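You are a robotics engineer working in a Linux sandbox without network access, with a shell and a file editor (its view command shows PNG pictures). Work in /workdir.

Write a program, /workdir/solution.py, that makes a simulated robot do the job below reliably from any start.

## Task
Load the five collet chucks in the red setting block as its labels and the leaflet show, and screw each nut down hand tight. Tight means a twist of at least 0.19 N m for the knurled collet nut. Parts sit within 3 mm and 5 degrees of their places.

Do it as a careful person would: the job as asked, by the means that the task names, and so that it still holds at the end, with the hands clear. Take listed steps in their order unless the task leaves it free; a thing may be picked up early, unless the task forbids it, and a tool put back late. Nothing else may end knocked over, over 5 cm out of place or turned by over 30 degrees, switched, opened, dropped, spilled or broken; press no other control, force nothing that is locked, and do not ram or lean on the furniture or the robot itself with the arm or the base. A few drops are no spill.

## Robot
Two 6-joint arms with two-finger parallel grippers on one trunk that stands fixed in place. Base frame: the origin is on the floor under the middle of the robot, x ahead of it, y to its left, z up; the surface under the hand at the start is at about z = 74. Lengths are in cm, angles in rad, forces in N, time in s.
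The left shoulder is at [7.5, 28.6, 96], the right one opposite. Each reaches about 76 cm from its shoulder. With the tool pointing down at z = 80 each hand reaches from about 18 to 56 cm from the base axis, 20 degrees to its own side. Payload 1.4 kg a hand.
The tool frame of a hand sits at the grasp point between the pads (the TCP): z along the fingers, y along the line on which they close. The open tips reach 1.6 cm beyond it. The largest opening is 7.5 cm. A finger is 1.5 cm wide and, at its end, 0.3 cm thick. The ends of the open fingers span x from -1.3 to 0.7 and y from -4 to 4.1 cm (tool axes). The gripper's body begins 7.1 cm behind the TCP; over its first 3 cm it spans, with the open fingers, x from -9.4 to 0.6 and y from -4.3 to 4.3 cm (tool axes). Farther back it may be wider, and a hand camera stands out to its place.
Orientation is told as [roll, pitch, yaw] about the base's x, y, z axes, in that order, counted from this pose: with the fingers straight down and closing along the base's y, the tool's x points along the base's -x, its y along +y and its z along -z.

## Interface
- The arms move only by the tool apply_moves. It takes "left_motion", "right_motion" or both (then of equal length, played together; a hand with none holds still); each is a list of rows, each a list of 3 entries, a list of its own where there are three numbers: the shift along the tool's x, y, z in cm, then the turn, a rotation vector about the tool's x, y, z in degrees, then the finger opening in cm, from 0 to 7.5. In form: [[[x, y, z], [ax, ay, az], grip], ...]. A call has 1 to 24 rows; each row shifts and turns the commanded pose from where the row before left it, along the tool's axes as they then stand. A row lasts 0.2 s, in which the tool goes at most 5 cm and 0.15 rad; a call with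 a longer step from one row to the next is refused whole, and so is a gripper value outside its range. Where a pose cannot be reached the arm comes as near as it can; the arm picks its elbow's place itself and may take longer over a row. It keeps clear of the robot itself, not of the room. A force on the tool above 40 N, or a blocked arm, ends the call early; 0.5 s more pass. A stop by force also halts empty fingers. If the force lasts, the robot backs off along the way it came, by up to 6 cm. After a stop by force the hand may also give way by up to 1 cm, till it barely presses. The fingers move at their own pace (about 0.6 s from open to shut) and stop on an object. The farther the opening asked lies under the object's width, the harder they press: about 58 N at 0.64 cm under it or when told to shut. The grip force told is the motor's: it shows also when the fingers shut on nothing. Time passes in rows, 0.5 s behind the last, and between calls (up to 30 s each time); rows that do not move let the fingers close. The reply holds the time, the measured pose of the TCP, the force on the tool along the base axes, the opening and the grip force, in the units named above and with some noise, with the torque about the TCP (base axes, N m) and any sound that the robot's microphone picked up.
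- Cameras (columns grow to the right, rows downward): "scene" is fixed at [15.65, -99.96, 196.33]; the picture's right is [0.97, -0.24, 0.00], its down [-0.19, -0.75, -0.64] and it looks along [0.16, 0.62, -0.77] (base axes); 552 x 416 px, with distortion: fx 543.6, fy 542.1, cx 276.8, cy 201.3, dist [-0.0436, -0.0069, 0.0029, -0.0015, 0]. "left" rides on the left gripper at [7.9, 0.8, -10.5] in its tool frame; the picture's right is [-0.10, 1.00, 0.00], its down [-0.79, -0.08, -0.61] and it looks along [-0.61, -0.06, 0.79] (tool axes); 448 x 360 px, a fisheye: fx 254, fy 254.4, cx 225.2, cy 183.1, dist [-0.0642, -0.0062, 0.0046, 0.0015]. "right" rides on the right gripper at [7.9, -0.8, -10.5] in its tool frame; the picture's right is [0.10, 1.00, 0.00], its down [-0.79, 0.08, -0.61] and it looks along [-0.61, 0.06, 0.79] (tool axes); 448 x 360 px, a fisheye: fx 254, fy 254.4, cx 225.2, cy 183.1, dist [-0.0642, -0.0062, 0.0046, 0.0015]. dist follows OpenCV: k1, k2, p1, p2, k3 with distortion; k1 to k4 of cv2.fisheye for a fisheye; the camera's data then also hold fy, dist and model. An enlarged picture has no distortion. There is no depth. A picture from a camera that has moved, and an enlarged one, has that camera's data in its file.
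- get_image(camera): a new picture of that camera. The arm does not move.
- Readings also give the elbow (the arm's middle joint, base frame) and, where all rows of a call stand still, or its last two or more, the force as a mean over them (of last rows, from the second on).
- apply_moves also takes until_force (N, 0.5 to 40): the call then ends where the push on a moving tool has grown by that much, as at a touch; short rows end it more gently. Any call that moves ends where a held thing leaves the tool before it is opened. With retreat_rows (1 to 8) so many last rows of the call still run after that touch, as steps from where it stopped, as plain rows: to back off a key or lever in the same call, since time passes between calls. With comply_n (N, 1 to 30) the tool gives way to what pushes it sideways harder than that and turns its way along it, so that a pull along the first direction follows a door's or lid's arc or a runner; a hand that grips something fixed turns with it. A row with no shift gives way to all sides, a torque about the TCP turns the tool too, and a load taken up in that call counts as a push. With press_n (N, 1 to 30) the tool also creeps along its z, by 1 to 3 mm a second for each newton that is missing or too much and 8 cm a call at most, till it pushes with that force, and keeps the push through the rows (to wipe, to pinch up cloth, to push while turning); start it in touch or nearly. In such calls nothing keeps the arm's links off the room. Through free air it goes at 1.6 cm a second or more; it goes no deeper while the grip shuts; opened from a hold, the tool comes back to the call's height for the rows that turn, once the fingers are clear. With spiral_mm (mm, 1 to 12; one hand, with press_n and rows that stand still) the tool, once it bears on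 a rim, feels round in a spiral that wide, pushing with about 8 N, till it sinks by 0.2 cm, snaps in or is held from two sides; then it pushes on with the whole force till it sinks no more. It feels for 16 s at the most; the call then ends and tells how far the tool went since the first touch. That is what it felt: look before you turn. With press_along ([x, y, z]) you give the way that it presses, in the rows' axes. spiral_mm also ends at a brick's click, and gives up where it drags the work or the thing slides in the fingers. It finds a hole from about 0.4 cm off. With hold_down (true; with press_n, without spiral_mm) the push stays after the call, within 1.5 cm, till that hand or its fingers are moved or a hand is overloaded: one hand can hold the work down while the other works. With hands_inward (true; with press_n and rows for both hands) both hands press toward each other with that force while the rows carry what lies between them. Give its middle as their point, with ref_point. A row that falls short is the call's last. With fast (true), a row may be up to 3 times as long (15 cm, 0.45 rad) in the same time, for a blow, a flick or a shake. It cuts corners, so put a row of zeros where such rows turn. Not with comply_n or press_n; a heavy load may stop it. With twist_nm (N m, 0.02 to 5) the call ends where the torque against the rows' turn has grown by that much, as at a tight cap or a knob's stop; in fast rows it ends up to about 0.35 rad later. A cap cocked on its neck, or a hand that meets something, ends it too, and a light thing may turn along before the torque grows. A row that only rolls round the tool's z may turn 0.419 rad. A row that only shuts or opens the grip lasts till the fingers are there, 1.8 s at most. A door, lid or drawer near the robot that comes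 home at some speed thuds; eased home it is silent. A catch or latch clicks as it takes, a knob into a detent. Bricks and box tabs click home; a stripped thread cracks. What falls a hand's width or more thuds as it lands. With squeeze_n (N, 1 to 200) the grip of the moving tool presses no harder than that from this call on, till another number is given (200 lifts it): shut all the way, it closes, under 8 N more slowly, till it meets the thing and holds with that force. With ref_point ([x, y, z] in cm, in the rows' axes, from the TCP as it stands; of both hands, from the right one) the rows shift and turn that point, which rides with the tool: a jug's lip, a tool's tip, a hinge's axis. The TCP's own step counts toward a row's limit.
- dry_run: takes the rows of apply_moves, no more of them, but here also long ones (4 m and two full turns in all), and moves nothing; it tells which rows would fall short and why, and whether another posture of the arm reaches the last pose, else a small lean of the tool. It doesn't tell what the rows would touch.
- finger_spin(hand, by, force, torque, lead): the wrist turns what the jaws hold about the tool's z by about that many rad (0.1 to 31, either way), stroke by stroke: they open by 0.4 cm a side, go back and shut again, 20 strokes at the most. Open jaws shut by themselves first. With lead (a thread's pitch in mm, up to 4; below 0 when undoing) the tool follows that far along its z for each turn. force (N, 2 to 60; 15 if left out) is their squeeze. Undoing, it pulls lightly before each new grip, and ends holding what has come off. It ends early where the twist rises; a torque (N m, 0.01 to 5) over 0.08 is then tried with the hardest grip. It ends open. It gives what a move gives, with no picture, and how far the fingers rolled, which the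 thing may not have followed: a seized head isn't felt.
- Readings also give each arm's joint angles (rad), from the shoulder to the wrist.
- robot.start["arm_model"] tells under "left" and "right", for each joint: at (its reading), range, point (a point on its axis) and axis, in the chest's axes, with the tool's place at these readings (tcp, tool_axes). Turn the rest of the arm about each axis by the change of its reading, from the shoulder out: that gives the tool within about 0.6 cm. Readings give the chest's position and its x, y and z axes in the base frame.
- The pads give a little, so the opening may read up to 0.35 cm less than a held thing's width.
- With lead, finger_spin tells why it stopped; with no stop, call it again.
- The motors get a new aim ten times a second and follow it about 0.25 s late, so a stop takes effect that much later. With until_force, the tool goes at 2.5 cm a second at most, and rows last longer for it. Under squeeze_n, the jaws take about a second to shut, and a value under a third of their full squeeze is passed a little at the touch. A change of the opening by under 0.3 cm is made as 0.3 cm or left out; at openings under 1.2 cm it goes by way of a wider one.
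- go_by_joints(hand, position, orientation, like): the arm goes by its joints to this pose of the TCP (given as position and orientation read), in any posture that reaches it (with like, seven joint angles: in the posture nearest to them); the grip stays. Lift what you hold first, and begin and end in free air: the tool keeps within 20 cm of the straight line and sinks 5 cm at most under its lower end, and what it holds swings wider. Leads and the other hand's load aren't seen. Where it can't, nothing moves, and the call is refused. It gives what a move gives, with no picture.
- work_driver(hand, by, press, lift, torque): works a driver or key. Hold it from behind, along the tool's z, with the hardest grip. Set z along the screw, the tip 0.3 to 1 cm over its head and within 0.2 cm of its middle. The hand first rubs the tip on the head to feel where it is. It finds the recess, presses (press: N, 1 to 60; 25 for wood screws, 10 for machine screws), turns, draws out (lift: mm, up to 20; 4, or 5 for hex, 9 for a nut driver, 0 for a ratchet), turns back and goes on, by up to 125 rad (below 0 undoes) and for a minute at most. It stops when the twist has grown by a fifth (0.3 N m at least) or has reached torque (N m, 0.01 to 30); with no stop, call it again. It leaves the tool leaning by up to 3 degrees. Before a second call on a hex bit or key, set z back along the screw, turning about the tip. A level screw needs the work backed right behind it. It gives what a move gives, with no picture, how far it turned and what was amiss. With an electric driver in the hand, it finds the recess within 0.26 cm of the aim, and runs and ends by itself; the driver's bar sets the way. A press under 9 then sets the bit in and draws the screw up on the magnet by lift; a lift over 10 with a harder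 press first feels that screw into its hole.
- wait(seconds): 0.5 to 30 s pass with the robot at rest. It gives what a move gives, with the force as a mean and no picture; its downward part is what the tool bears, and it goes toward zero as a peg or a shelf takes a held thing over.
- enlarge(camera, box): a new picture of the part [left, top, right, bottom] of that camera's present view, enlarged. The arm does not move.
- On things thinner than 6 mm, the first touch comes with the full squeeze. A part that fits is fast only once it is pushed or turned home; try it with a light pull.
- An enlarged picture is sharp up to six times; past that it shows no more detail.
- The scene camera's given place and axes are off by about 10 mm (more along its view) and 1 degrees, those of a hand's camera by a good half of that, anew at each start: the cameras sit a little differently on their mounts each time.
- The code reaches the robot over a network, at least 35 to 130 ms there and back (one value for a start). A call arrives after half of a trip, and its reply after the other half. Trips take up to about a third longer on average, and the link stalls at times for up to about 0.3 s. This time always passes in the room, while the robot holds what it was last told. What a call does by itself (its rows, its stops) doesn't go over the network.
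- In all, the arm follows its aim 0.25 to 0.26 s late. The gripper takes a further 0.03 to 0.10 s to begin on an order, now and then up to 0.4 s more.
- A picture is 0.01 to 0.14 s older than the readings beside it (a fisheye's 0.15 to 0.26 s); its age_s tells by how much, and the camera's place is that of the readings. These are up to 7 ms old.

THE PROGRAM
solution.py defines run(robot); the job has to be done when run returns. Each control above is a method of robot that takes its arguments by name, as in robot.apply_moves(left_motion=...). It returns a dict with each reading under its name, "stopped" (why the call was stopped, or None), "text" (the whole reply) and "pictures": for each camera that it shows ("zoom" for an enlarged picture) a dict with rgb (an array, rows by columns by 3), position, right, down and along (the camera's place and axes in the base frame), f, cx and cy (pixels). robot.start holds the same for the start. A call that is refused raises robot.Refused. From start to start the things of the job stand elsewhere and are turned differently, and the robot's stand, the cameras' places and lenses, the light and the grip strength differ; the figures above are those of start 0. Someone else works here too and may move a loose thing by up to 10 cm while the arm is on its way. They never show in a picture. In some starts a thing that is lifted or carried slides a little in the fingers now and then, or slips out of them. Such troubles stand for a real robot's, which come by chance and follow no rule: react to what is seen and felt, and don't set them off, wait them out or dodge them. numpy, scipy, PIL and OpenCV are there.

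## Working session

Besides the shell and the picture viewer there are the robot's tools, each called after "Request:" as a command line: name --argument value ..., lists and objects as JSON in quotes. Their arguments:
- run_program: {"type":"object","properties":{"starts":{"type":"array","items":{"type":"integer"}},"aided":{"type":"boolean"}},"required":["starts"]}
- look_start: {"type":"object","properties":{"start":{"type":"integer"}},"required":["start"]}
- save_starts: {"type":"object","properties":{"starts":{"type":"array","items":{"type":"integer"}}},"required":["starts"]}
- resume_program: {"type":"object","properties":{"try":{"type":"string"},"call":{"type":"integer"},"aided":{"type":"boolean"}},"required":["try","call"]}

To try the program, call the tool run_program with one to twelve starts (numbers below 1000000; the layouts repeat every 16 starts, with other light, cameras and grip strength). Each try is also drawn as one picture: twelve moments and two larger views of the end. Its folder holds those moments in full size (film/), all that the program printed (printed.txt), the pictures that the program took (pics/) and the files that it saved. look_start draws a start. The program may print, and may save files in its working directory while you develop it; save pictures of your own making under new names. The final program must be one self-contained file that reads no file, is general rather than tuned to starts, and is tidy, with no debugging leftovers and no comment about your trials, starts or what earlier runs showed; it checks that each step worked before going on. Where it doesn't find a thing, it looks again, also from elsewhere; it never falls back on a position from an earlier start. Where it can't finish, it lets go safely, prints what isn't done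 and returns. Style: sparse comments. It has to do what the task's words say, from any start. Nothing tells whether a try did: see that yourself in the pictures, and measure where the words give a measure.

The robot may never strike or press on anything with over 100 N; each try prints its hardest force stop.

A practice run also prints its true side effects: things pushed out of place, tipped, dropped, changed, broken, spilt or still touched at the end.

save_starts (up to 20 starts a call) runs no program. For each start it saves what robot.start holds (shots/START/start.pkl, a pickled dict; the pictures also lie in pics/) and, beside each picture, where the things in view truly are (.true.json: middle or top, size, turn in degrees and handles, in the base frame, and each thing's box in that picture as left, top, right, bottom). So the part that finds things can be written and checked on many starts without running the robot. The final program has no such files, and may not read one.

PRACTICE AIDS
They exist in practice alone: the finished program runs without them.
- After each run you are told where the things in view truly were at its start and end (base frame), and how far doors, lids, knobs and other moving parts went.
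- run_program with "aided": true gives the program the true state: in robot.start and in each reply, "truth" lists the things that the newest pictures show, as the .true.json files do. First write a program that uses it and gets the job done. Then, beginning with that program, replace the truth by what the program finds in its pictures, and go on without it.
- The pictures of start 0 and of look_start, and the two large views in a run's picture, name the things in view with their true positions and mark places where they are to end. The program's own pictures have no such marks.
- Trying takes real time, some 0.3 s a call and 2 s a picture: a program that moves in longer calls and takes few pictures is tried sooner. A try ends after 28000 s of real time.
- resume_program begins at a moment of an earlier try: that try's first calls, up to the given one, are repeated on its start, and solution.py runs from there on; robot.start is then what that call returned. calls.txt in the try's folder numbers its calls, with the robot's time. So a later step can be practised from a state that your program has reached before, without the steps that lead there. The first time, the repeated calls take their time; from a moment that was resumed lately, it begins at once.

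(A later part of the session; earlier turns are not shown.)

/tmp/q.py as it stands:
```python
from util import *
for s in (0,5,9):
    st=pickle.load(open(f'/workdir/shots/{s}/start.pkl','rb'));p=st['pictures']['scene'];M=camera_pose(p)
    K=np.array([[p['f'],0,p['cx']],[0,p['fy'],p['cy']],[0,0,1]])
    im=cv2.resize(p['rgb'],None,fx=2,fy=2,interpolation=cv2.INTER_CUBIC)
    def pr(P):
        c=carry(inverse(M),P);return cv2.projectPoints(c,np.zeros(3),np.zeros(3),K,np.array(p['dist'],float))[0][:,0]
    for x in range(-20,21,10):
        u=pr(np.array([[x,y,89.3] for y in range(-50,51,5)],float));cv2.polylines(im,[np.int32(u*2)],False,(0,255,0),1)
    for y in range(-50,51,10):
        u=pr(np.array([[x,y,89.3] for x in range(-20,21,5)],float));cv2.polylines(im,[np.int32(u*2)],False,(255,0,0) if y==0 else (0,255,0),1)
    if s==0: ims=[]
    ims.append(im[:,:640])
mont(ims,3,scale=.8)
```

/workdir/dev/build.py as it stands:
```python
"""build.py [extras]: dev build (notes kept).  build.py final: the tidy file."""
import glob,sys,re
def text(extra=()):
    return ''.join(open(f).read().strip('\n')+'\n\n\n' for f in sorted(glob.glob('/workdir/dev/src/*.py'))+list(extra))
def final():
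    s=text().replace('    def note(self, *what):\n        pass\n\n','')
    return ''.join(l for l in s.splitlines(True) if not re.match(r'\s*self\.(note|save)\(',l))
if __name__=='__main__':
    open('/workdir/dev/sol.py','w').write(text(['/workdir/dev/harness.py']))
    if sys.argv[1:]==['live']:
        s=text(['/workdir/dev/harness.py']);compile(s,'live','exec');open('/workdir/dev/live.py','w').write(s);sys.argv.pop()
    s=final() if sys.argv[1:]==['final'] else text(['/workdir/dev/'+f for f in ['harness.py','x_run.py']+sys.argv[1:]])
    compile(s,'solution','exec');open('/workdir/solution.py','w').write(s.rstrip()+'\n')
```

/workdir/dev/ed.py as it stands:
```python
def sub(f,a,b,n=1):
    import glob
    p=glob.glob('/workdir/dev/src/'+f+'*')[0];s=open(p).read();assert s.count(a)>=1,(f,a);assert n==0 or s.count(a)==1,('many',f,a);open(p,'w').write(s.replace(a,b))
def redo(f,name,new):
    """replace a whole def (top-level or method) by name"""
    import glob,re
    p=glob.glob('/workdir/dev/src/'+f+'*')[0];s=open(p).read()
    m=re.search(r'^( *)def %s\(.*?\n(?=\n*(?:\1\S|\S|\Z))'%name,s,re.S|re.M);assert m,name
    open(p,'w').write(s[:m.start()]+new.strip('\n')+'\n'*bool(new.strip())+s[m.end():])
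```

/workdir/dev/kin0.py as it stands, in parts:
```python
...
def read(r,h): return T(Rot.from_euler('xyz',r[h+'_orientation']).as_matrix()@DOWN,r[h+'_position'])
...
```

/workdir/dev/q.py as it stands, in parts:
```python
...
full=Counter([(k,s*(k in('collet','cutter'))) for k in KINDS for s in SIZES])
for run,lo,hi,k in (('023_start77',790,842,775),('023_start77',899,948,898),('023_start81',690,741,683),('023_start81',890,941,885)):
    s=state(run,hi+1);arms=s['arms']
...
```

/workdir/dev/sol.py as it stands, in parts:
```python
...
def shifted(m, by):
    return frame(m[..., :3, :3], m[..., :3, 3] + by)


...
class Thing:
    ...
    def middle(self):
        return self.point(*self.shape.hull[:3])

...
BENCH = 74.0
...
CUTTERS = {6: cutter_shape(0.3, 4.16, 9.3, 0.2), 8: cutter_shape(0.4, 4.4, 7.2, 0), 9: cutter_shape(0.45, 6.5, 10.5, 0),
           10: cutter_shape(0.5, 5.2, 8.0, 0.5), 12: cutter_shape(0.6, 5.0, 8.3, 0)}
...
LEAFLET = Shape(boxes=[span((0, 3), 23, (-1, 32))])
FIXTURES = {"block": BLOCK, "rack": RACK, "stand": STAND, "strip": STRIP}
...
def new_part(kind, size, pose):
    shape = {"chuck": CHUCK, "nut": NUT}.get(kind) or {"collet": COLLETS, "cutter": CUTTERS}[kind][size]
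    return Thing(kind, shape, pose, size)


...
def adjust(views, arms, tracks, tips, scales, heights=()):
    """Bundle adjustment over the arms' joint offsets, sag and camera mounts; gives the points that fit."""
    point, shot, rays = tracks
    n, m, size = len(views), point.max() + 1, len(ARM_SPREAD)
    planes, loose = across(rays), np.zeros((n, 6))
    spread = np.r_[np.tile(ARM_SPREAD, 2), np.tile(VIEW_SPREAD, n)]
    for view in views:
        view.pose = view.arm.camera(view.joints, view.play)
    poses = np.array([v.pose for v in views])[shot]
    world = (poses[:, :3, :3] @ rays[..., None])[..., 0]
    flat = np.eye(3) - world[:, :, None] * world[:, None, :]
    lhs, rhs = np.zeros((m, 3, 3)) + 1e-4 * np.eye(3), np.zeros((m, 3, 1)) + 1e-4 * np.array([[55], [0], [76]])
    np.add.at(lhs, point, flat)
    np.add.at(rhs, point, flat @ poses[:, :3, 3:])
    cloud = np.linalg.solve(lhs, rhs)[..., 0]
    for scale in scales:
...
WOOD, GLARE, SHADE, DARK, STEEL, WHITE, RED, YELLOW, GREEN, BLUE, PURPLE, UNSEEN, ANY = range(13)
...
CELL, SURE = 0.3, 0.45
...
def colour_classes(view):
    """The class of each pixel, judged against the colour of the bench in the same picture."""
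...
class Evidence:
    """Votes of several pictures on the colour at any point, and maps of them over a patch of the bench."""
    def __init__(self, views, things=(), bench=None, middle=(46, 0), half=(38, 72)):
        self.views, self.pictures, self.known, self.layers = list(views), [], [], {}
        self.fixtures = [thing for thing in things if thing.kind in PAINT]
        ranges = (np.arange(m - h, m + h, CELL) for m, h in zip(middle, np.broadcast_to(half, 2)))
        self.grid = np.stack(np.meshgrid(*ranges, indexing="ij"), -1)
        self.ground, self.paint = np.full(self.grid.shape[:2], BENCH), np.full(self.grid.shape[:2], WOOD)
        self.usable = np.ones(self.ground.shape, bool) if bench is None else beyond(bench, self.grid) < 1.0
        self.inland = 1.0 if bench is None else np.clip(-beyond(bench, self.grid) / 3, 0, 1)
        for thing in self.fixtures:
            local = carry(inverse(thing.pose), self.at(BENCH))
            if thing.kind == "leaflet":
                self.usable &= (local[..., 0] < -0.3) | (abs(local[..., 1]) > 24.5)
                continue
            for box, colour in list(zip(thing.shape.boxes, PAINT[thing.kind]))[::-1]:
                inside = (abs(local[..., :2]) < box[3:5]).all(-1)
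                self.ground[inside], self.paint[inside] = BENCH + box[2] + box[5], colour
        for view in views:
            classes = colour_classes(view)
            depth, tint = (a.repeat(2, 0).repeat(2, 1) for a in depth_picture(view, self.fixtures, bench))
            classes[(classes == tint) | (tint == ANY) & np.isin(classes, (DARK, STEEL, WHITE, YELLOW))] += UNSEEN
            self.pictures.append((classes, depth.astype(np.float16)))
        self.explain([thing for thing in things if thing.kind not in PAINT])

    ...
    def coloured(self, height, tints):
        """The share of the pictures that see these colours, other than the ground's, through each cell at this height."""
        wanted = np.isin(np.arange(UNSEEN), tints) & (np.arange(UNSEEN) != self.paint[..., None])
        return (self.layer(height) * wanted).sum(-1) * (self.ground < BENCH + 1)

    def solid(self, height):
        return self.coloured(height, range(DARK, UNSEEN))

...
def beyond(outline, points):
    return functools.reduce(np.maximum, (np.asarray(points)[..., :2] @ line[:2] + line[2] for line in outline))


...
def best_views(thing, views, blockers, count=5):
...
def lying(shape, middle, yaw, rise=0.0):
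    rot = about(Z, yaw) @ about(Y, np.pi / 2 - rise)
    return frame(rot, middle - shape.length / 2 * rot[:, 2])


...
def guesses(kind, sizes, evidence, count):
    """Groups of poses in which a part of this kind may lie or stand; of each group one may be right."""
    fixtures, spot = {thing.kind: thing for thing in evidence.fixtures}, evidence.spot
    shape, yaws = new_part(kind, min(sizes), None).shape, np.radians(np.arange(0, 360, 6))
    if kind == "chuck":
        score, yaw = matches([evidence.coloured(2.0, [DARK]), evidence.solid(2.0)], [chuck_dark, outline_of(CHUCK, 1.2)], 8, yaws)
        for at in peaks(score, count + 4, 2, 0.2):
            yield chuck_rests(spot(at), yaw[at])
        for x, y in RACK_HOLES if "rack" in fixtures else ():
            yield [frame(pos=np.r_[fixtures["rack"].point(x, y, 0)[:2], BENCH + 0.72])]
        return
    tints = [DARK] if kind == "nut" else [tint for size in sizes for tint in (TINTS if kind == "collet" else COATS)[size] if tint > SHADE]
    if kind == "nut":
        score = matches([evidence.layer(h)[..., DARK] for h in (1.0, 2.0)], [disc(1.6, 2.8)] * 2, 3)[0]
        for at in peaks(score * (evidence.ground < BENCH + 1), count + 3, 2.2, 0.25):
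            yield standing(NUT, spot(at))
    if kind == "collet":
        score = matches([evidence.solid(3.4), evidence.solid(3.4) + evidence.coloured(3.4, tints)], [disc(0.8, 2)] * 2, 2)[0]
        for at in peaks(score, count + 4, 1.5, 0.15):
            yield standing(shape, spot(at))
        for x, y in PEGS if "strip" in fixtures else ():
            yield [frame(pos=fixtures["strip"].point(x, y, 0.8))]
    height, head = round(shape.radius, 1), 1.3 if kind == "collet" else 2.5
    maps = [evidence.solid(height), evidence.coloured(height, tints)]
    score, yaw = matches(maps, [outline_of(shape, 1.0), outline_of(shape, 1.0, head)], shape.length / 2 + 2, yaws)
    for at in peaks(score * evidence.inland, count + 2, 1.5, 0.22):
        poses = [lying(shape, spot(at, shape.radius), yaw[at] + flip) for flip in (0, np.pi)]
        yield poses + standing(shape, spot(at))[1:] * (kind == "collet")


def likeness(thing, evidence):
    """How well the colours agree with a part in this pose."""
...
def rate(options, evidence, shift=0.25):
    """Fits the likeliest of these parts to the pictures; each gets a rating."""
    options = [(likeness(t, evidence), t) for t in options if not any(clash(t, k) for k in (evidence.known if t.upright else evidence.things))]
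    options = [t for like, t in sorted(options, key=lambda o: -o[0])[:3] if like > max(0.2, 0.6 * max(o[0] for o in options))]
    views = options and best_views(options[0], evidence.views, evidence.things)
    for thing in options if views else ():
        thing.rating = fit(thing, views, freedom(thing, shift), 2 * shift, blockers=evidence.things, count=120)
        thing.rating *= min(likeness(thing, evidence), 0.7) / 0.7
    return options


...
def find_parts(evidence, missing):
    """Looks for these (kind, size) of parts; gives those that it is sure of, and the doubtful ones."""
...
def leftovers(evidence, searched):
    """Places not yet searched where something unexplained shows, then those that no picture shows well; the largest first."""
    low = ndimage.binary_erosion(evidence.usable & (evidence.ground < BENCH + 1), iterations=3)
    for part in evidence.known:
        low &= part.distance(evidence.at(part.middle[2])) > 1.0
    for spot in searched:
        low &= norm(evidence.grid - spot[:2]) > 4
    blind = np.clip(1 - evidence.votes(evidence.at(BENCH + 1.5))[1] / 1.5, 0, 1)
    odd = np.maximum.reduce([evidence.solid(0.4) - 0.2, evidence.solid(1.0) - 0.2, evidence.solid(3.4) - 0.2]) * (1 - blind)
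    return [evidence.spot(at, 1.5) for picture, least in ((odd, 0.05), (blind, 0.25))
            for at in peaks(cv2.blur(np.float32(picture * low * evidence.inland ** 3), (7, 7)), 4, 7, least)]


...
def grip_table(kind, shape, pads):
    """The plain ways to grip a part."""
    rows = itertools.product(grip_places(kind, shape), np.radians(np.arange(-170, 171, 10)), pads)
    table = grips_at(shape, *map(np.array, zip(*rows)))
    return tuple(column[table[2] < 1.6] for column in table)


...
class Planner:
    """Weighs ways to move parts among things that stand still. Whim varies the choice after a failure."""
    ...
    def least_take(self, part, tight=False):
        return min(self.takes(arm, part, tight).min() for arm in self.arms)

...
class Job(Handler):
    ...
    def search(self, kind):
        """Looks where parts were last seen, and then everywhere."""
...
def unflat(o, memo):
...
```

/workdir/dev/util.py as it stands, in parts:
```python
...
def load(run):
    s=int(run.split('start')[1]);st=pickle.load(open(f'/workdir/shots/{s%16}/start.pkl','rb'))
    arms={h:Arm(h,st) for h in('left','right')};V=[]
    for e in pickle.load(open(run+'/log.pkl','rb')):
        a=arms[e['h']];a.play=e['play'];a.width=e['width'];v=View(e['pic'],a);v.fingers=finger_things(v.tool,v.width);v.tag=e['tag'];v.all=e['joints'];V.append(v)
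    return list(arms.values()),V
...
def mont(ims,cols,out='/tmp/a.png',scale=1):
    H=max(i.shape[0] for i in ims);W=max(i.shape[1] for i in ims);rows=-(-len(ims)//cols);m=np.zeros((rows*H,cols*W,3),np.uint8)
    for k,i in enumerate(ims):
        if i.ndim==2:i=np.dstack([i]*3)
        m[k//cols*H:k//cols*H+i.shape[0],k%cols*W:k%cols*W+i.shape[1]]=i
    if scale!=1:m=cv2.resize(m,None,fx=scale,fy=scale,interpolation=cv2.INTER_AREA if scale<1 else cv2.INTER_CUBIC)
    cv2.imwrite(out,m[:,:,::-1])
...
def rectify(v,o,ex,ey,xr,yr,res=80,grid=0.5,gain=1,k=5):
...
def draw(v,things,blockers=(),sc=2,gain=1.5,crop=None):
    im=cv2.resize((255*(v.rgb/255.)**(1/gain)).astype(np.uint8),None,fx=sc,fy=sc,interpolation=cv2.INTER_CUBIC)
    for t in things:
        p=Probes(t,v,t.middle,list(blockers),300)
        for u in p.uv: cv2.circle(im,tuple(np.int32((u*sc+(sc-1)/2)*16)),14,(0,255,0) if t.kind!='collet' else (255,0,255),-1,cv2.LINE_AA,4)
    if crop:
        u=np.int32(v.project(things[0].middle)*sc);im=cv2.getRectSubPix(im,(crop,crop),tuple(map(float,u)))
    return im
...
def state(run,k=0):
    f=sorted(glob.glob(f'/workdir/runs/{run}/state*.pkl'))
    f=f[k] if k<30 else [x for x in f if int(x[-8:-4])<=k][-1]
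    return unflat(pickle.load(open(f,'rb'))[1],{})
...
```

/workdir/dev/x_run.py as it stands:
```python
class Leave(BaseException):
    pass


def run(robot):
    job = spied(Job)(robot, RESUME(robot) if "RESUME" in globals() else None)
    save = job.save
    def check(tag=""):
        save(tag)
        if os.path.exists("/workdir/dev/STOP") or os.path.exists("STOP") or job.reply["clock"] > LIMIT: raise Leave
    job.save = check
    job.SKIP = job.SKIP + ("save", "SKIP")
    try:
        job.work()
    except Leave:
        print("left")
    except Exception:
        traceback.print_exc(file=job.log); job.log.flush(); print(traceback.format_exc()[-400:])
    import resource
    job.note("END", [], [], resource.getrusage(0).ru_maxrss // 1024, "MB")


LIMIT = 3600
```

```bash
cd /workdir/dev; cat >> q.py <<'E'
    if lo==899:
        e=Evidence(V,things,s['bench']);a,b=find_parts(e,missing)
        ims=[draw(v,[t],sc=2,gain=1.2,crop=300) for t in a for v in best_views(t,V,things,4)[:4]]
        t=new_part('cutter',10,lying(CUTTERS[10],np.array([32.7,-18.8,74.5]),1.57))
        ims+=[draw(v,[t],sc=2,gain=1.2,crop=300) for v in best_views(t,V,things,4)[:4]]
        mont(ims,4);print([(t.size,t.middle) for t in a]);break
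E
timeout 500 python3 q.py | tail -1
```

```text
[(6, array([ 32.98, -41.55,  74.13])), (10, array([32.44, 19.1 , 74.57])), (12, array([40.93,  6.46, 74.59]))]
```

View /tmp/a.png

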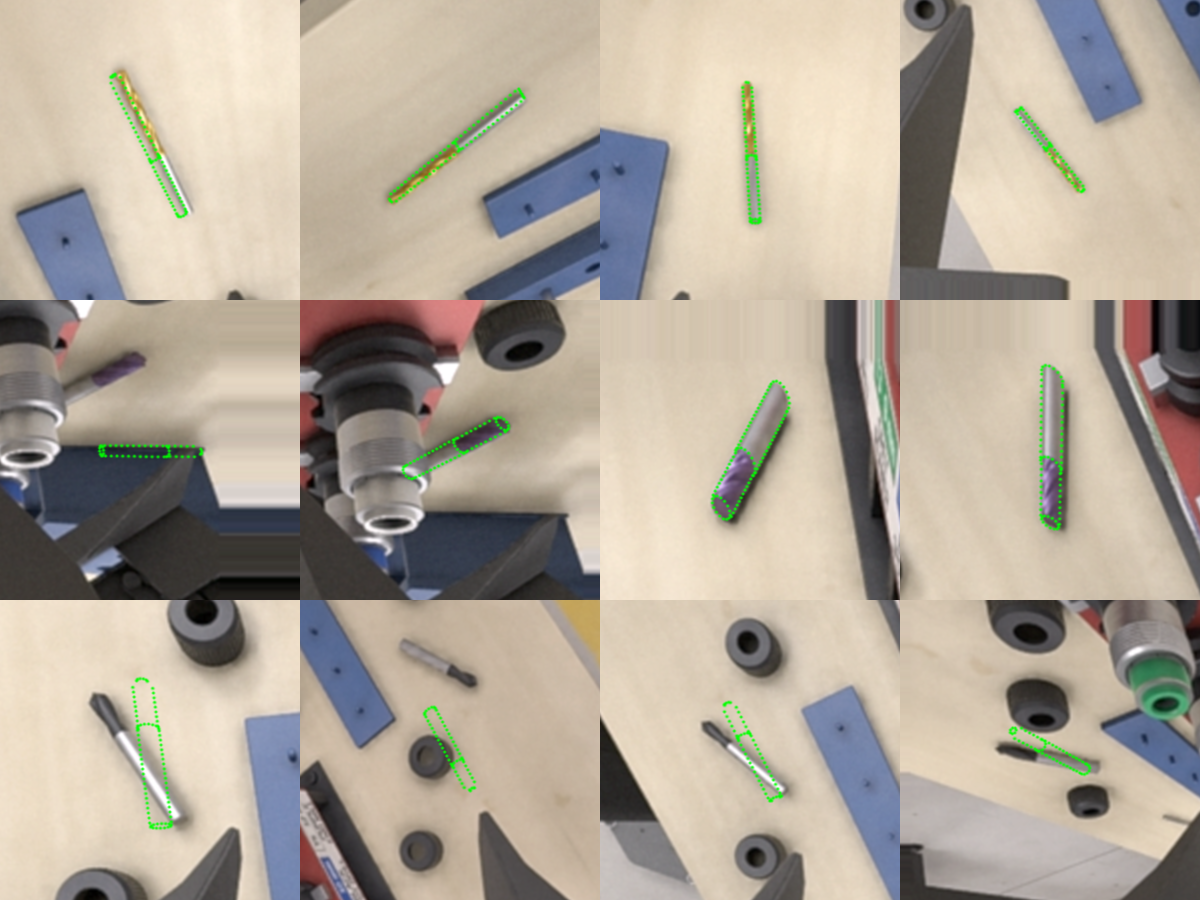

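```bash
cd /workdir/dev; python3 - <<'E'
s=open('q.py').read()
s=s[:s.index('    if lo==899')].replace("for run,lo,hi,k in (","for run,lo,hi,k in (('023_start77',899,948,898),) or (")
s+='''    pickle.dump((V,things,s['bench']),open('/tmp/sw77.pkl','wb'))
    e=Evidence(V,things,s['bench'])
    mont([np.uint8(255*np.dstack([e.solid(.5),e.coloured(.5,[DARK]),0*e.solid(.5)]).clip(0,1))[::-1,::-1]],1,scale=3)
    for poses in guesses('cutter',[10],e,6):
        P=[new_part('cutter',10,p) for p in poses];print(P[0].middle,[round(float(likeness(t,e)),2) for t in P],[round(t.rating,2) for t in rate(P,e)])
'''
open('q.py','w').write(s)
E
python3 q.py
```

```text
023_start77 21 [('cutter', 6), ('cutter', 10), ('cutter', 12)]
   ('cutter', 6) [(array([ 33. , -41.5,  74.1]), 0.56)]
   ('cutter', 10) [(array([32.4, 19.1, 74.6]), 0.86)]
   ('cutter', 12) [(array([40.9,  6.5, 74.6]), 0.81)]
  left [array([40.,  4.]), array([26., 10.]), array([33., 13.]), array([72., 28.]), array([27., 13.]), array([42., 16.]), array([44., 23.]), array([44., 30.])]
[35.6 18.6 74.5] [0.55, 0.65] [np.float32(0.51), np.float32(0.5)]
[32.9 18.6 74.5] [0.63, 0.52] [np.float32(0.57), 0.86]
[37.4 18.6 74.5] [0.61, 0.47] [np.float32(0.45), np.float32(0.54)]
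[39.2 18.6 74.5] [0.66, 0.0] [np.float32(0.54)]
[31.1 18.6 74.5] [0.61, 0.19] [np.float32(0.36)]
[ 32.  -19.5  74.5] [0.48, 0.0] [0.6]
[41.  18.6 74.5] [0.54, 0.0] [0.0]
[29.6 18.3 74.5] [0.51, 0.0] [np.float32(0.48)]
```

View /tmp/a.png

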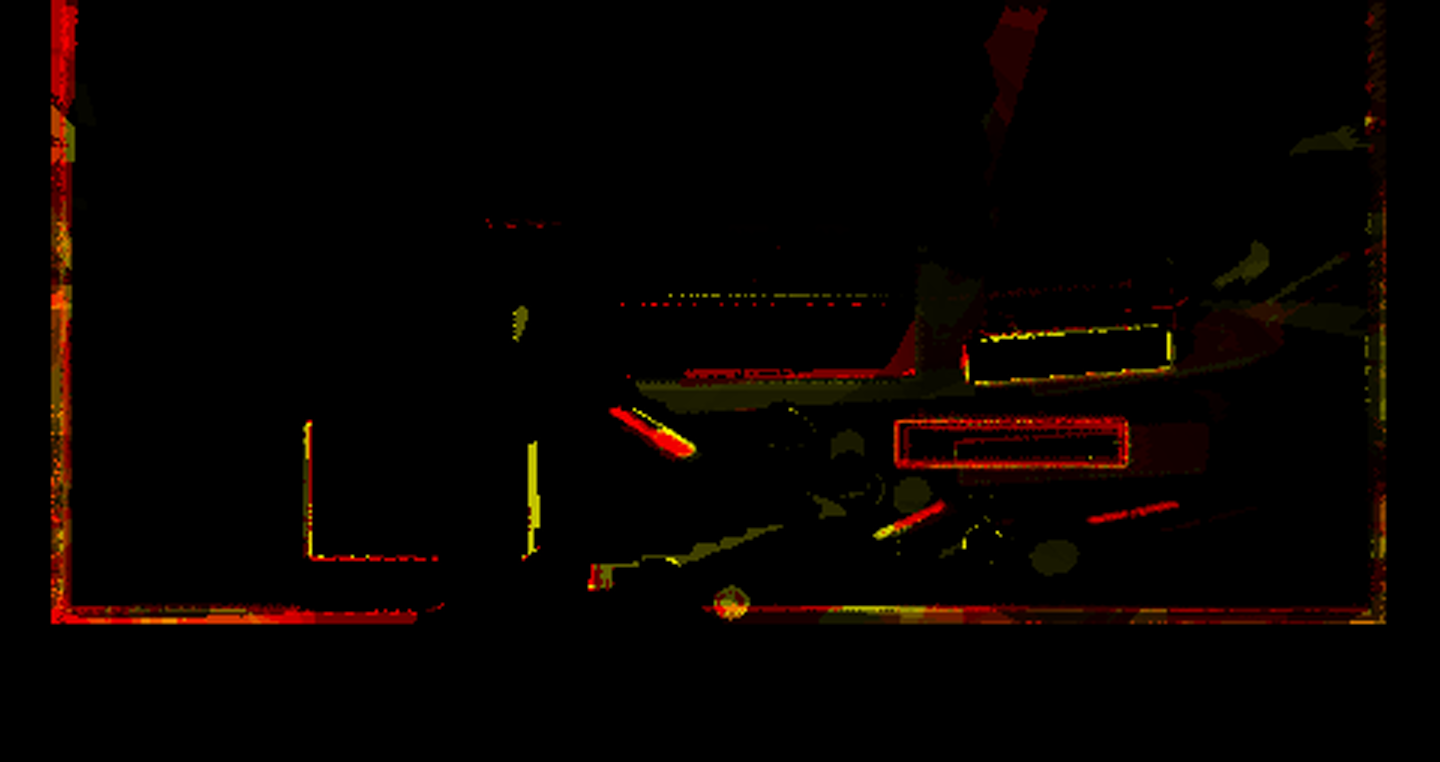

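```bash
cd /workdir/dev; cat > q.py <<'E'
from ed import *
sub('40','''        self.inland = 1.0 if bench is None else np.clip(-beyond(bench, self.grid) / 3, 0, 1)
''','')
sub('40','''        for view in views:
            classes = colour_classes(view)''','''        # Straight edges of the bench and the fixtures look like thin parts.
        off_edge = CELL * sum(ndimage.distance_transform_edt(side) for side in (self.ground > BENCH, self.ground == BENCH))
        self.open = np.clip((off_edge - 0.6) / 0.8, 0, 1) * (1 if bench is None else np.clip(-beyond(bench, self.grid) / 3, 0, 1))
        for view in views:
            classes = colour_classes(view)''')
sub('40','score * evidence.inland','score * evidence.open')
sub('40','evidence.inland ** 3','evidence.open ** 3')
sub('40','(evidence.known if t.upright else evidence.things)','evidence.known')
E
python3 q.py; python3 build.py; cat > q.py <<'E'
from util import *
print(ndimage.distance_transform_edt(np.ones((4,4),bool)))
V,things,bench=pickle.load(open('/tmp/sw77.pkl','rb'))
for t in things: t.shape=FIXTURES.get(t.kind) or (LEAFLET if t.kind=='leaflet' else new_part(t.kind,t.size,None).shape)
for m in (6,8,9,10,12):
    e=Evidence(V,things,bench);a,b=find_parts(e,[('cutter',m)]);print('  ',m,[(t.middle.round(1),round(float(t.rating),2)) for t in a+b])
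print([x[:2].round() for x in leftovers(Evidence(V,things,bench),[])])
E
python3 q.py
```

```text
[[1.   1.41 2.24 3.16]
 [2.   2.24 2.83 3.61]
 [3.   3.16 3.61 4.24]
 [4.   4.12 4.47 5.  ]]
   6 [(array([ 33. , -41.5,  74.1]), 0.56)]
   8 [(array([41.6,  7. , 74.4]), 0.61), (array([ 48.1, -27. ,  78. ]), 0.28)]
   9 [(array([ 32.9, -20.4,  74.5]), 0.39)]
   10 [(array([ 32.2, -19.1,  74.7]), 0.6)]
   12 [(array([40.9,  6.5, 74.6]), 0.81)]
[array([40.,  4.]), array([26., 10.]), array([33., 13.]), array([72., 28.]), array([27., 13.]), array([42., 16.]), array([45., 23.]), array([45., 30.])]
```

```bash
cd /workdir/dev; cat src/26_hand.py; cat > q.py <<'E'
from util import *
s=state('023_start77',1076)
things=s['things']
for t in things: t.shape=FIXTURES.get(t.kind) or (LEAFLET if t.kind=='leaflet' else new_part(t.kind,t.size,None).shape)
c=[t for t in things if t.kind=='cutter' and t.size==6][0];print(c.middle,c.axis)
for dz in (0,.05,.1,.2):
    c.pose=shifted(c.pose,(74.25+dz-c.middle[2])*Z)
    p=Planner(s['arms'],things,s['bench']);print(dz,p.least_take(c),p.least_take(c,True),len(grip_table('cutter',c.shape,(3,))[0]))
E
python3 q.py
```

```text
# ---------------------------------------------------------------- the robot's own shape

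FINGER_ROWS = [(1.45, -0.5, 0.3), (0.8, -1.0, 0.48), (0, -1.75, 0.65), (-1, -2.7, 0.9), (-2, -3.6, 1.25),
               (-3, -4.4, 1.65), (-4.1, -5.8, 2.1), (-5.7, -9.2, 2.4)]
FINGER_BALLS = np.array([(x, t / 2, z, t / 2 + 0.05 * (1.45 - z)) for z, back, t in FINGER_ROWS
                         for x in np.linspace(back + t / 2, 0.65 - t / 2, int((0.65 - back - t) / max(0.6, t)) + 2)])
BODY_BALLS = np.array([(x, y, -8.4, 2.0) for x in np.linspace(-8.3, -0.5, 4) for y in (-3.2, -1.1, 1.1, 3.2)]
                      + [(-4.4, 0, z, 3.7) for z in (-11.5, -14.5, -17.5)]
                      + [(x, 0, -12.6, 1.3) for x in (0.5, 2.5, 4.5, 6.5)] + [(8.5, y, -12, 2.1) for y in (-0.7, 0.7)])
HAND_BALLS = np.vstack([FINGER_BALLS, FINGER_BALLS * [1, -1, 1, 1], BODY_BALLS])
OPENING = np.outer(np.repeat([0.5, -0.5, 0], [len(FINGER_BALLS), len(FINGER_BALLS), len(BODY_BALLS)]), [0, 1, 0, 0])
FINGERS = {side: Shape(boxes=[span((back - 0.4, 0.75), sorted((-0.05 * side, (t + 0.15) * side)), (z - 0.3 - t / 2, z + 0.1 + t / 3))
                              for z, back, t in FINGER_ROWS] + [span((-9.4, 0.6), sorted((-4 * side, 2.5 * side)), (-9.5, -6.3))])
           for side in (-1, 1)}
HAND = Shape(boxes=[span((-9.4, 0.6), 4.4, (-9.5, -7.1)), span((-7.3, -1.5), 2.9, (-20, -9.5)),
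                    span((7, 10), 2, (-13.5, -10.3)), span((-2, 8), 0.6, (-13.2, -12))])
LINKS = [Shape(boxes=[span(x, 3.4, (-3.4, length + 3.4))]) for x, length in ((3.4, UPPER), ((-8, 3.4), FORE), ((-10.5, 3.4), WRIST))]
TRUNK = Thing("trunk", Shape(boxes=[span((-8, 16.2), 44.3, (79.8, 86)), span((-12, -1), 5, (86, 190))]
                             + [span((1, 11), (y - 5, y + 5), (86, 100)) for y in (-30, 30)]), frame())


def hand_balls(width):
    """Balls (x, y, z, r) that make up a hand, in the tool's frame."""
    return HAND_BALLS + np.multiply.outer(width, OPENING)


def part_balls(part, hold):
    """Balls that make up a part, which has this pose in the tool's frame."""
    z, r = part.shape.outline.T
    heights = np.linspace(0.5, part.shape.length - 0.5, int(part.shape.length / 0.8) + 1)
    return np.c_[carry(hold, np.outer(heights, Z)), [r[abs(z - h) < abs(z - h).min() + 0.9].max() for h in heights]]


def arm_balls(arm, q, balls):
    """Middles and radii of the balls of a whole arm, with these riding on its tool."""
    p, axes, tool = arm.chain(q)
    _, shoulder, elbow, wrist, hand, _ = np.moveaxis(p, -2, 0)
    tube = (turn(axes[..., 2, :] * BEND) @ unit(wrist - elbow)[..., None])[..., 0]
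    links = [elbow + t * (shoulder - elbow) for t in (0, 0.15, 0.3)] + [wrist - d * tube for d in range(0, 25, 4)]
    links += [hand + t * (wrist - hand) + d * axes[..., 4, :] for t in (0, 0.6) for d in (0, 4, 7.5)]
    radii = np.pad(balls[..., 3], [(0, 0)] * (balls.ndim - 2) + [(0, len(links))], constant_values=4.4)
    return np.concatenate([carry(tool, balls[..., :3]), np.stack(links, -2)], -2), radii


def finger_things(tool, width):
    return [Thing("finger", FINGERS[side], tool @ frame(pos=side * width / 2 * Y)) for side in (-1, 1)]


def arm_things(arm, q=None):
    """An arm as things that are in the way of the other one."""
    p, axes, tool = arm.chain(arm.true_joints() if q is None else q)
    ways, side = unit(np.diff(p[1:5], axis=0)), axes[1]
    links = [Thing("link", shape, frame(np.stack([np.cross(side, way), side, way], 1), at)) for shape, at, way in zip(LINKS, p[1:], ways)]
    return finger_things(tool, arm.width) + [Thing("hand", HAND, tool)] + links


def clearance(points, radii, things, most, floor=BENCH):
    """The least gap, up to some most, between each set of balls and the bench or these things."""
    flat, radii = points.reshape(-1, 3), np.broadcast_to(radii, points.shape[:-1]).ravel()
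    if not len(flat):
        return np.zeros(points.shape[:-2])
    room, reach = np.minimum(flat[:, 2] - radii - floor, most), radii + most
    low, high = np.ascontiguousarray(flat.T) - reach, np.ascontiguousarray(flat.T) + reach
    first, last = low.min(1), high.max(1)
    for thing in things:
        a, b = thing.bounds
        if (a < last).all() and (b > first).all():
            near = np.nonzero((low[2] < b[2]) & (high[1] > a[1]) & (low[1] < b[1]) & (high[0] > a[0]) & (low[0] < b[0]))[0]
            near = near[box_distance((flat[near] - thing.pose[:3, 3]) @ thing.pose[:3, :3], thing.shape.hull) < radii[near] + np.maximum(room[near], 0)]
            if len(near):
                room[near] = np.minimum(room[near], thing.distance(flat[near]) - radii[near])
    return room.reshape(points.shape[:-1]).min(-1)


[ 32.86 -41.58  74.27] [ 0.23 -0.97  0.  ]
0 99.00775628307666 99.0203042486372 70
0.05 0.18739108758606945 0.1888867373317515 70
0.1 0.11991287762494053 0.12334237537765153 70
0.2 0.029956457702617893 0.030483965978706982 70
```

```bash
cd /workdir/dev; python3 -c "
from ed import *
sub('45','(0.05, 1.45, 0.0))','(0.05, 1.6, 0.0))')"; python3 build.py; python3 q.py; for s in 68 72 76 78 80 82 83 87 90; do echo == $s $(tail -1 /workdir/runs/023_start$s/log.txt | cut -c1-40); grep "TROUBLE" /workdir/runs/023_start$s/log.txt | cut -c1-150; done
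```

```text
[ 32.86 -41.58  74.27] [ 0.23 -0.97  0.  ]
0 0.06743467013347326 0.07097404029542602 70
0.05 0.029956459348692566 0.030339901642829306 70
0.1 0.0074782485639101745 0.007733047196087761 70
0.2 2.1953462753797215e-08 1.5440960134721455e-05 70
== 68 [1531 t2467 r4050 c118] END 195 MB
[354 t606 r959 c62] TROUBLE the fingers do not get round the part
[479 t782 r1288 c75] TROUBLE the collet is not where it was
== 72 [1768 t2804 r4334 c125] END 198 MB
[426 t749 r1214 c77] TROUBLE the chuck does not drop over the keys
== 76 [1500 t2316 r3752 c101] END 195 MB
[183 t296 r586 c48] TROUBLE stopped in row 8 (right hand): the force on the tool passed its limit at 40 N (the readings are from after the stop); the 
[311 t483 r823 c58] TROUBLE the collet is not where it was
[711 t937 r1735 c78] TROUBLE stopped in row 8 (left hand): the held thing left the tool; the commanded pose is now the measured one
== 78 [1425 t2343 r3795 c99] END 192 MB
[151 t252 r558 c43] TROUBLE stopped in row 20 (left hand): the force on the tool passed its limit at 40 N (the readings are from after the stop); the 
[1091 t1738 r2995 c90] TROUBLE the nut is not where it was
== 80 [1381 t2357 r3767 c122] END 192 MB
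[335 t571 r945 c70] TROUBLE out of reach
[856 t1343 r2285 c101] TROUBLE the nut is not where it was
== 82 [1564 t2540 r4217 c122] END 194 MB
[39 t74 r248 c33] TROUBLE the nut is not where it was
[600 t931 r1734 c89] TROUBLE the collet does not go in
== 83 [1559 t2657 r4093 c105] END 195 MB
[213 t419 r726 c43] TROUBLE the chuck does not drop over the keys
[1122 t1840 r2975 c93] TROUBLE the nut is not where it was
== 87 [1437 t2388 r3838 c129] END 199 MB
[392 t665 r1130 c93] TROUBLE stopped in row 14 (right hand): the force on the tool passed its limit at 40 N (the readings are from after the stop); th
== 90 [1357 t2206 r3625 c105] END 195 MB
[49 t85 r292 c35] TROUBLE stopped in row 1 (left hand): the held thing left the tool; the commanded pose is now the measured one
[141 t228 r506 c44] TROUBLE stopped in row 13 (left hand): the held thing left the tool; the commanded pose is now the measured one
[494 t731 r1254 c76] TROUBLE out of reach
```

```bash
cd /workdir/runs; for a in "72 426" "83 213"; do set -- $a; echo "=== $1"; awk -v n=$2 '{s=substr($1,2)+0} s>n-140 && s<=n+45' 023_start$1/log.txt | grep -v "watch\|steer\|guide\|hold" | cut -c1-190 | tail -62; done
```

```text
=== 72
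[287 t465 r799 c73] n051_surround left 3.19 -132.00 0.77 [ 0.18 -0.18  0.08]
[297 t492 r825 c73] twist 2.59 -132.00 -131.60 -0.01 [-8.  -1.1  6.3] [-0.04 -0.06  0.1 ] None
[302 t496 r834 c74] n052_locate 0.57 0.73 [0.13 0.06 0.71] [0.   0.01 1.  ] (0.54 0.73 0.73)
[304 t502 r839 c74] n053_surround left 3.19 -132.00 0.81 [ 0.1 -0.1  0. ]
[316 t528 r869 c74] twist 2.65 -132.00 -131.34 -0.04 [-9.3 -1.   6.8] [ 0.04 -0.28  0.13] None
[321 t533 r877 c74] n054_locate 0.64 0.71 [ 0.   -0.11  0.8 ] [0.01 0.04 1.  ] (0.50 0.68 0.71)
[323 t539 r883 c74] n055_surround left 3.19 -132.00 0.78 [ 0.13 -0.14 -0.1 ]
[335 t565 r922 c74] twist 2.65 -132.00 -132.04 0.02 [2.4 0.6 6.6] [ 0.04 -0.32  0.11] None
[340 t570 r932 c75] n056_locate 0.63 0.72 [0.02 0.05 0.79] [0.   0.02 1.  ] (0.57 0.72 0.72)
[342 t576 r939 c75] n057_surround left 3.19 -132.00 0.78 [ 0.06 -0.06  0.05]
[351 t600 r980 c75] twist 2.59 -132.00 -131.44 0.02 [-1.9 -0.1  7.5] [ 0.03 -0.27  0.04] None
[356 t605 r990 c75] n058_locate 0.58 0.65 [0.12 0.13 0.69] [-0.    0.01  1.  ] (0.54 0.65 0.63)
[358 t611 r997 c75] n059_surround left 3.19 -132.00 0.79 [ 0.11 -0.12 -0.02]
[369 t637 r1043 c75] twist 2.65 -132.00 -131.30 0.06 [-3.5 -0.6  6.8] [-0.06  0.06 -0.01] None
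[374 t642 r1055 c76] n060_locate 0.60 0.77 [ 0.06 -0.12  0.83] [0.   0.04 1.  ] (0.57 0.73 0.77)
[376 t648 r1063 c76] n061_surround left 3.19 -132.00 0.79 [ 0.13 -0.12  0.13]
[388 t673 r1105 c76] twist 2.62 -132.00 -131.37 -0.00 [-8.9 -0.9  6.9] [-0.06 -0.33  0.1 ] None
[393 t678 r1115 c76] n062_locate 0.60 0.70 [0.11 0.03 0.79] [0.   0.02 1.  ] (0.57 0.70 0.69)
[395 t684 r1122 c77] n063_surround left 3.19 -132.00 0.72 [ 0.1  -0.1  -0.01]
[404 t709 r1159 c77] twist 2.59 -132.00 -131.56 0.00 [-7.2 -0.4  6.2] [ 0.   -0.26  0.12] None
[409 t714 r1168 c77] n064_locate 0.57 0.72 [0.13 0.05 0.7 ] [-0.    0.01  1.  ] (0.61 0.71 0.72)
[411 t719 r1174 c77] n065_surround left 3.19 -132.00 0.72 [ 0.13 -0.14 -0.05]
[423 t744 r1209 c77] twist 2.65 -132.00 -131.90 -0.05 [-4.3  0.6  6. ] [-0.04 -0.28  0.07] None
[426 t749 r1214 c77] TROUBLE the chuck does not drop over the keys
[426 t749 r1214 c77] SAVED 
[428 t749 r1217 c77] n066_locate 0.62 0.65 [ 0.32 -0.28  0.74] [-0.05  0.07  1.  ] (0.57 0.56 0.65)
[430 t755 r1223 c78] n067_surround left 3.19 -132.00 0.37 [ 0. -0.  0.]
[439 t768 r1237 c78] twist 2.59 -132.00 -6.14 -0.99 [-2.4  2.8  0.2] [ 0.04 -0.03  0.  ] stopped in row 5 (left hand): the torque grew by the amount asked; the commanded pose is now the meas
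[444 t771 r1246 c78] n068_locate 0.72 0.77 [-0.01 -0.05 -0.03] [-0. -0.  1.] (0.77 0.52 0.53)
[444 t771 r1246 c78] SAVED 
[444 t771 r1246 c78] MOVE chuck@[31.3 41.4 76. ] left 6.67 to None [43.6  11.49 76.3 ] 5.86 110.00
[446 t776 r1254 c79] n069_pregrasp 0.78 [-0.02  0.13 -0.14]
[448 t778 r1256 c79] n070_pregrasp 0.80 [ 0.11 -0.14  0.01]
[455 t786 r1266 c79] closed 2.92 2.85 [ 0.08 -0.18 -0.09  0.    0.01 -0.  ]
[467 t810 r1301 c79] SAVED 
[467 t810 r1301 c80] MOVE chuck@[39.7 16.4 76.3] left 2.06 to 6 [56.35 22.81 74.75] 11.10 50.00
[469 t813 r1305 c80] n072_pregrasp 0.80 [ 0.08 -0.   -0.02]
=== 83
[76 t129 r319 c38] n009_surround left 3.05 -132.00 0.76 [0.   0.03 0.08]
[85 t153 r355 c38] twist 2.65 -132.00 -131.71 -0.05 [-4.  -0.1  6. ] [-0.08 -0.04 -0.01] None
[90 t158 r365 c38] n010_locate 0.80 0.73 [ 0.17 -0.06  0.67] [0.   0.02 1.  ] (0.56 0.73 0.70)
[92 t164 r371 c39] n011_surround left 3.05 -132.00 0.66 [-0.02  0.01 -0.03]
[101 t189 r406 c39] twist 2.62 -132.00 -131.59 -0.03 [-7.9  1.5  5.7] [0.02 0.1  0.05] None
[106 t194 r418 c39] n012_locate 0.76 0.80 [ 0.02 -0.22  0.71] [0.01 0.01 1.  ] (0.56 0.80 0.79)
[108 t199 r427 c39] n013_surround left 3.05 -132.00 0.77 [-0.07  0.12  0.05]
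[119 t226 r470 c40] twist 2.59 -132.00 -131.51 -0.05 [-10.    1.6   7.1] [-0.15 -0.31  0.12] None
[124 t231 r479 c40] n014_locate 0.80 0.76 [ 0.1  -0.    0.65] [0.   0.01 1.  ] (0.52 0.76 0.75)
[126 t237 r485 c40] n015_surround left 3.05 -132.00 0.63 [-0.   -0.02 -0.04]
[138 t264 r525 c40] twist 2.65 -132.00 -131.57 -0.04 [-7.8  1.2  7. ] [ 0.03 -0.04  0.14] None
[143 t269 r536 c41] n016_locate 0.80 0.78 [ 0.05 -0.23  0.68] [0.   0.01 1.  ] (0.50 0.78 0.78)
[145 t275 r543 c41] n017_surround left 3.05 -132.00 0.74 [-0.05  0.11  0.07]
[155 t301 r578 c41] twist 2.62 -132.00 -131.58 -0.03 [-7.5  1.2  6.6] [-0.02 -0.17  0.18] None
[160 t306 r586 c42] n018_locate 0.80 0.76 [-0.07 -0.11  0.65] [0.02 0.02 1.  ] (0.55 0.76 0.75)
[162 t312 r593 c42] n019_surround left 3.05 -132.00 0.64 [ 0.   -0.01 -0.01]
[174 t340 r631 c42] twist 2.59 -132.00 -131.34 0.04 [-2.7  1.3  6.1] [ 0.03 -0.04  0.06] None
[179 t344 r640 c42] n020_locate 0.78 0.78 [-0.05  0.01  0.67] [0.   0.01 1.  ] (0.52 0.78 0.78)
[181 t350 r648 c42] n021_surround left 3.05 -132.00 0.66 [-0.02  0.03 -0.  ]
[192 t377 r684 c42] twist 2.65 -132.00 -131.17 -0.01 [-3.   0.5  7.5] [-0.13 -0.17  0.09] None
[197 t382 r692 c43] n022_locate 0.80 0.74 [ 0.14 -0.03  0.65] [0.01 0.02 1.  ] (0.50 0.74 0.73)
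[199 t388 r697 c43] n023_surround left 3.05 -132.00 0.65 [-0.01 -0.01 -0.09]
[210 t414 r721 c43] twist 2.62 -132.00 -131.41 0.01 [-3.8  1.1  6.2] [-0.15 -0.15  0.09] None
[213 t419 r726 c43] TROUBLE the chuck does not drop over the keys
[213 t419 r726 c43] SAVED 
[215 t419 r729 c43] n024_locate 0.80 0.73 [ 0.08 -0.25  0.67] [0.01 0.04 1.  ] (0.55 0.72 0.73)
[217 t425 r734 c44] n025_surround left 3.05 -132.00 0.61 [-0.01  0.01 -0.01]
[227 t450 r761 c44] twist 2.62 -132.00 -131.58 -0.00 [-4.5  2.   6.7] [-0.02 -0.24  0.1 ] None
[232 t454 r768 c44] n026_locate 0.79 0.74 [ 0.14 -0.48  0.6 ] [-0.03  0.08  1.  ] (0.47 0.71 0.74)
[234 t460 r774 c44] n027_surround left 3.05 -132.00 0.43 [ 0.14 -0.18  0.08]
[244 t474 r787 c44] twist 2.65 -132.00 -6.05 -0.83 [-0.5 -0.4  1.2] [0.03 0.05 0.05] stopped in row 5 (left hand): the torque grew by the amount asked; the commanded pose is now the measured
[249 t478 r793 c45] n028_locate 0.75 0.82 [-0.02  0.04 -0.13] [-0. -0.  1.] (0.82 0.47 0.47)
[249 t478 r793 c45] SAVED 
[249 t478 r793 c45] MOVE chuck@[52.9 24.8 76. ] left 2.00 to 8 [51.27  1.1  74.75] 8.82 40.00
[251 t483 r798 c45] n029_pregrasp 0.82 [ 0.02 -0.16 -0.04]
[254 t486 r802 c46] n030_pregrasp 0.85 [ 0.03 -0.1   0.02]
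```

```bash
cd /workdir/dev; cat > q.py <<'E'
import re,glob,os
for run in sorted(glob.glob('/workdir/runs/023*')):
    L=open(run+'/log.txt').read().splitlines();out=[];cur=None
    for l in L:
        if ' MOVE ' in l:
            if cur and cur[1]: out.append(cur)
            m=re.search(r'MOVE (\w+?)\d*@.* to (\S+) \[([^\]]*)\]',l);cur=(f"{m[2]}@{' '.join(str(round(float(x))) for x in m[3].split()[:2])}",[]) if m[1]=='chuck' else None
        elif cur and '_surround' in l:
            m=re.search(r'_surround (\w)\w+ (\S+) (\S+)',l);cur[1].append(f'|{m[1]}{float(m[2])-2*166/abs(float(m[3])):.1f}/{float(m[3]):.0f}:')
        elif cur and ' twist ' in l:
            m=re.search(r'twist (\S+) (\S+) (\S+) (\S+) \[([^\]]*)\] \[[^\]]*\] (.*)',l);cur[1].append(f"{float(m[3]):.0f}{'' if m[6]=='None' else '!' if 'torque' in m[6] else 'F'}{'v' if float(m[4])<-.3 else ''}")
    print(os.path.basename(run))
    for c in out: print('   ',c[0],' '.join(c[1]))
E
python3 q.py
```

```text
023_start68
    9@57 0 |l0.6/-108: -107 |l0.6/-108: -15! 10!v
    12@57 -12 |r0.5/-132: -131v
    6@57 13 |l0.6/-132: -132 |l0.6/-132: -132 |l0.6/-132: -132 |l0.6/-132: -132v
023_start72
    12@56 -3 |r1.0/-132: -131 |r1.0/-132: -10! 5!
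    9@56 10 |l0.6/-120: -119 |l0.6/-120: -16!v
    8@56 16 |l0.7/-132: -132 |l0.7/-132: -131 |l0.7/-132: -132 |l0.7/-132: -131 |l0.7/-132: -131 |l0.7/-132: -131 |l0.7/-132: -132 |l0.7/-132: -132 |l0.7/-132: -6!v
    6@56 23 |l0.5/-132: -131 |l0.5/-132: -131 |l0.5/-132: -2! |l0.5/132: 3!v
023_start76
    6@57 17 |l0.4/-120: -96!v
    12@56 -8 |r0.5/-120: -119 |r0.5/-120: -70Fv
023_start77
    12@50 -13 |r0.5/-144: -143 |r0.5/-144: -84!v
023_start78
    6@56 12 |l0.5/-132: -131 |l0.5/-132: -23! 20v
    8@56 6 |l0.5/-120: -40Fv
    10@56 -7 |r0.5/-120: -119 |r0.5/-120: -119 |r0.5/-120: -110!v
    9@56 -1 |r0.6/-96: -10!v
023_start79
    9@57 0 |r0.6/-108: -108 |r0.6/-108: -24!v
    6@57 13 |l0.6/-132: -131 |l0.6/-132: -132 |l0.6/-132: -131
    10@57 -6 |r0.6/-120: -28!v
    12@57 -13 |r0.5/-132: -131 |r0.5/-132: -132
023_start80
    8@51 -4 |r0.5/-132: -131 |r0.5/-132: -131 |r0.5/-132: -131 |r0.5/-132: -131 |r0.5/-132: -3! |r0.5/132: 23!v
    6@51 3 |l0.6/-132: -132 |l0.6/-132: -132
    12@51 -23 |r0.4/-166: -165 |r0.4/-166: -23!v
023_start81
    8@51 16 |l0.6/-156: -156 |l0.6/-156: -155 |l0.6/-156: -155 |l0.6/-156: -18!v
    10@51 3 |l0.5/-132: -131 |l0.5/-132: -132 |l0.5/-132: -132 |l0.5/-132: -5!v
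    6@51 22 |l0.4/-156: -98!v
    12@51 -3 |r0.5/-132: -26!v
    9@51 10 |l0.4/-144: -65!v
023_start82
    8@57 7 |l0.6/-120: -120 |l0.6/-120: -119v
    6@57 13 |l0.7/-132: -132 |l0.7/-132: -43! 13!v
    10@57 -6 |r0.6/-120: -120 |r0.6/-120: -49! 13!v
    12@57 -12 |r0.5/-132: -131 |r0.5/-132: -18! 12!v
023_start83
    6@51 8 |l0.5/-132: -132 |l0.5/-132: -132 |l0.5/-132: -132 |l0.5/-132: -132 |l0.5/-132: -132 |l0.5/-132: -131 |l0.5/-132: -131 |l0.5/-132: -131 |l0.5/-132: -132 |l0.5/-132: -6!v
    8@51 1 |l0.7/-132: -39!v
    12@51 -18 |r0.4/-156: -155 |r0.4/-156: -9!v
    10@51 -12 |r0.4/-144: -143 |r0.4/-144: -144 |r0.4/-144: -143 |r0.4/-144: -54!v
023_start87
    6@56 8 |l0.5/-120: -120 |l0.5/-120: -118v
    12@56 -18 |r0.5/-132: -106!v
    10@56 -11 |r0.7/-132: -131 |r0.7/-132: -16!v
    9@56 -5 |r0.5/-108: -18! 9Fv
023_start90
    6@51 13 |l0.4/-144: -144 |l0.4/-144: -11!v
    12@51 -13 |r0.4/-144: -56!v
```

```bash
cd /workdir/dev; cat > q.py <<'E'
from util import *
ims=[]
for run,ns in (('023_start83',(9,11,13,15,17,19,21,23,25,27)),('023_start72',(51,53,55,57,59,61,63,65,67))):
    for n in ns:
        views,th,_=unflat(pickle.load(open(glob.glob(f'/workdir/runs/{run}/n{n:03d}_*.pkl')[0],'rb')),{})
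        v=views[0];c=th[1].foot+9.1*Z
        ims.append(rectify(v,c,-Y,X,(-3.6,3.6),(-3.6,3.6),res=48,grid=50,gain=1.9))
mont(ims,5)
E
python3 q.py
```

```text
(no output)
```

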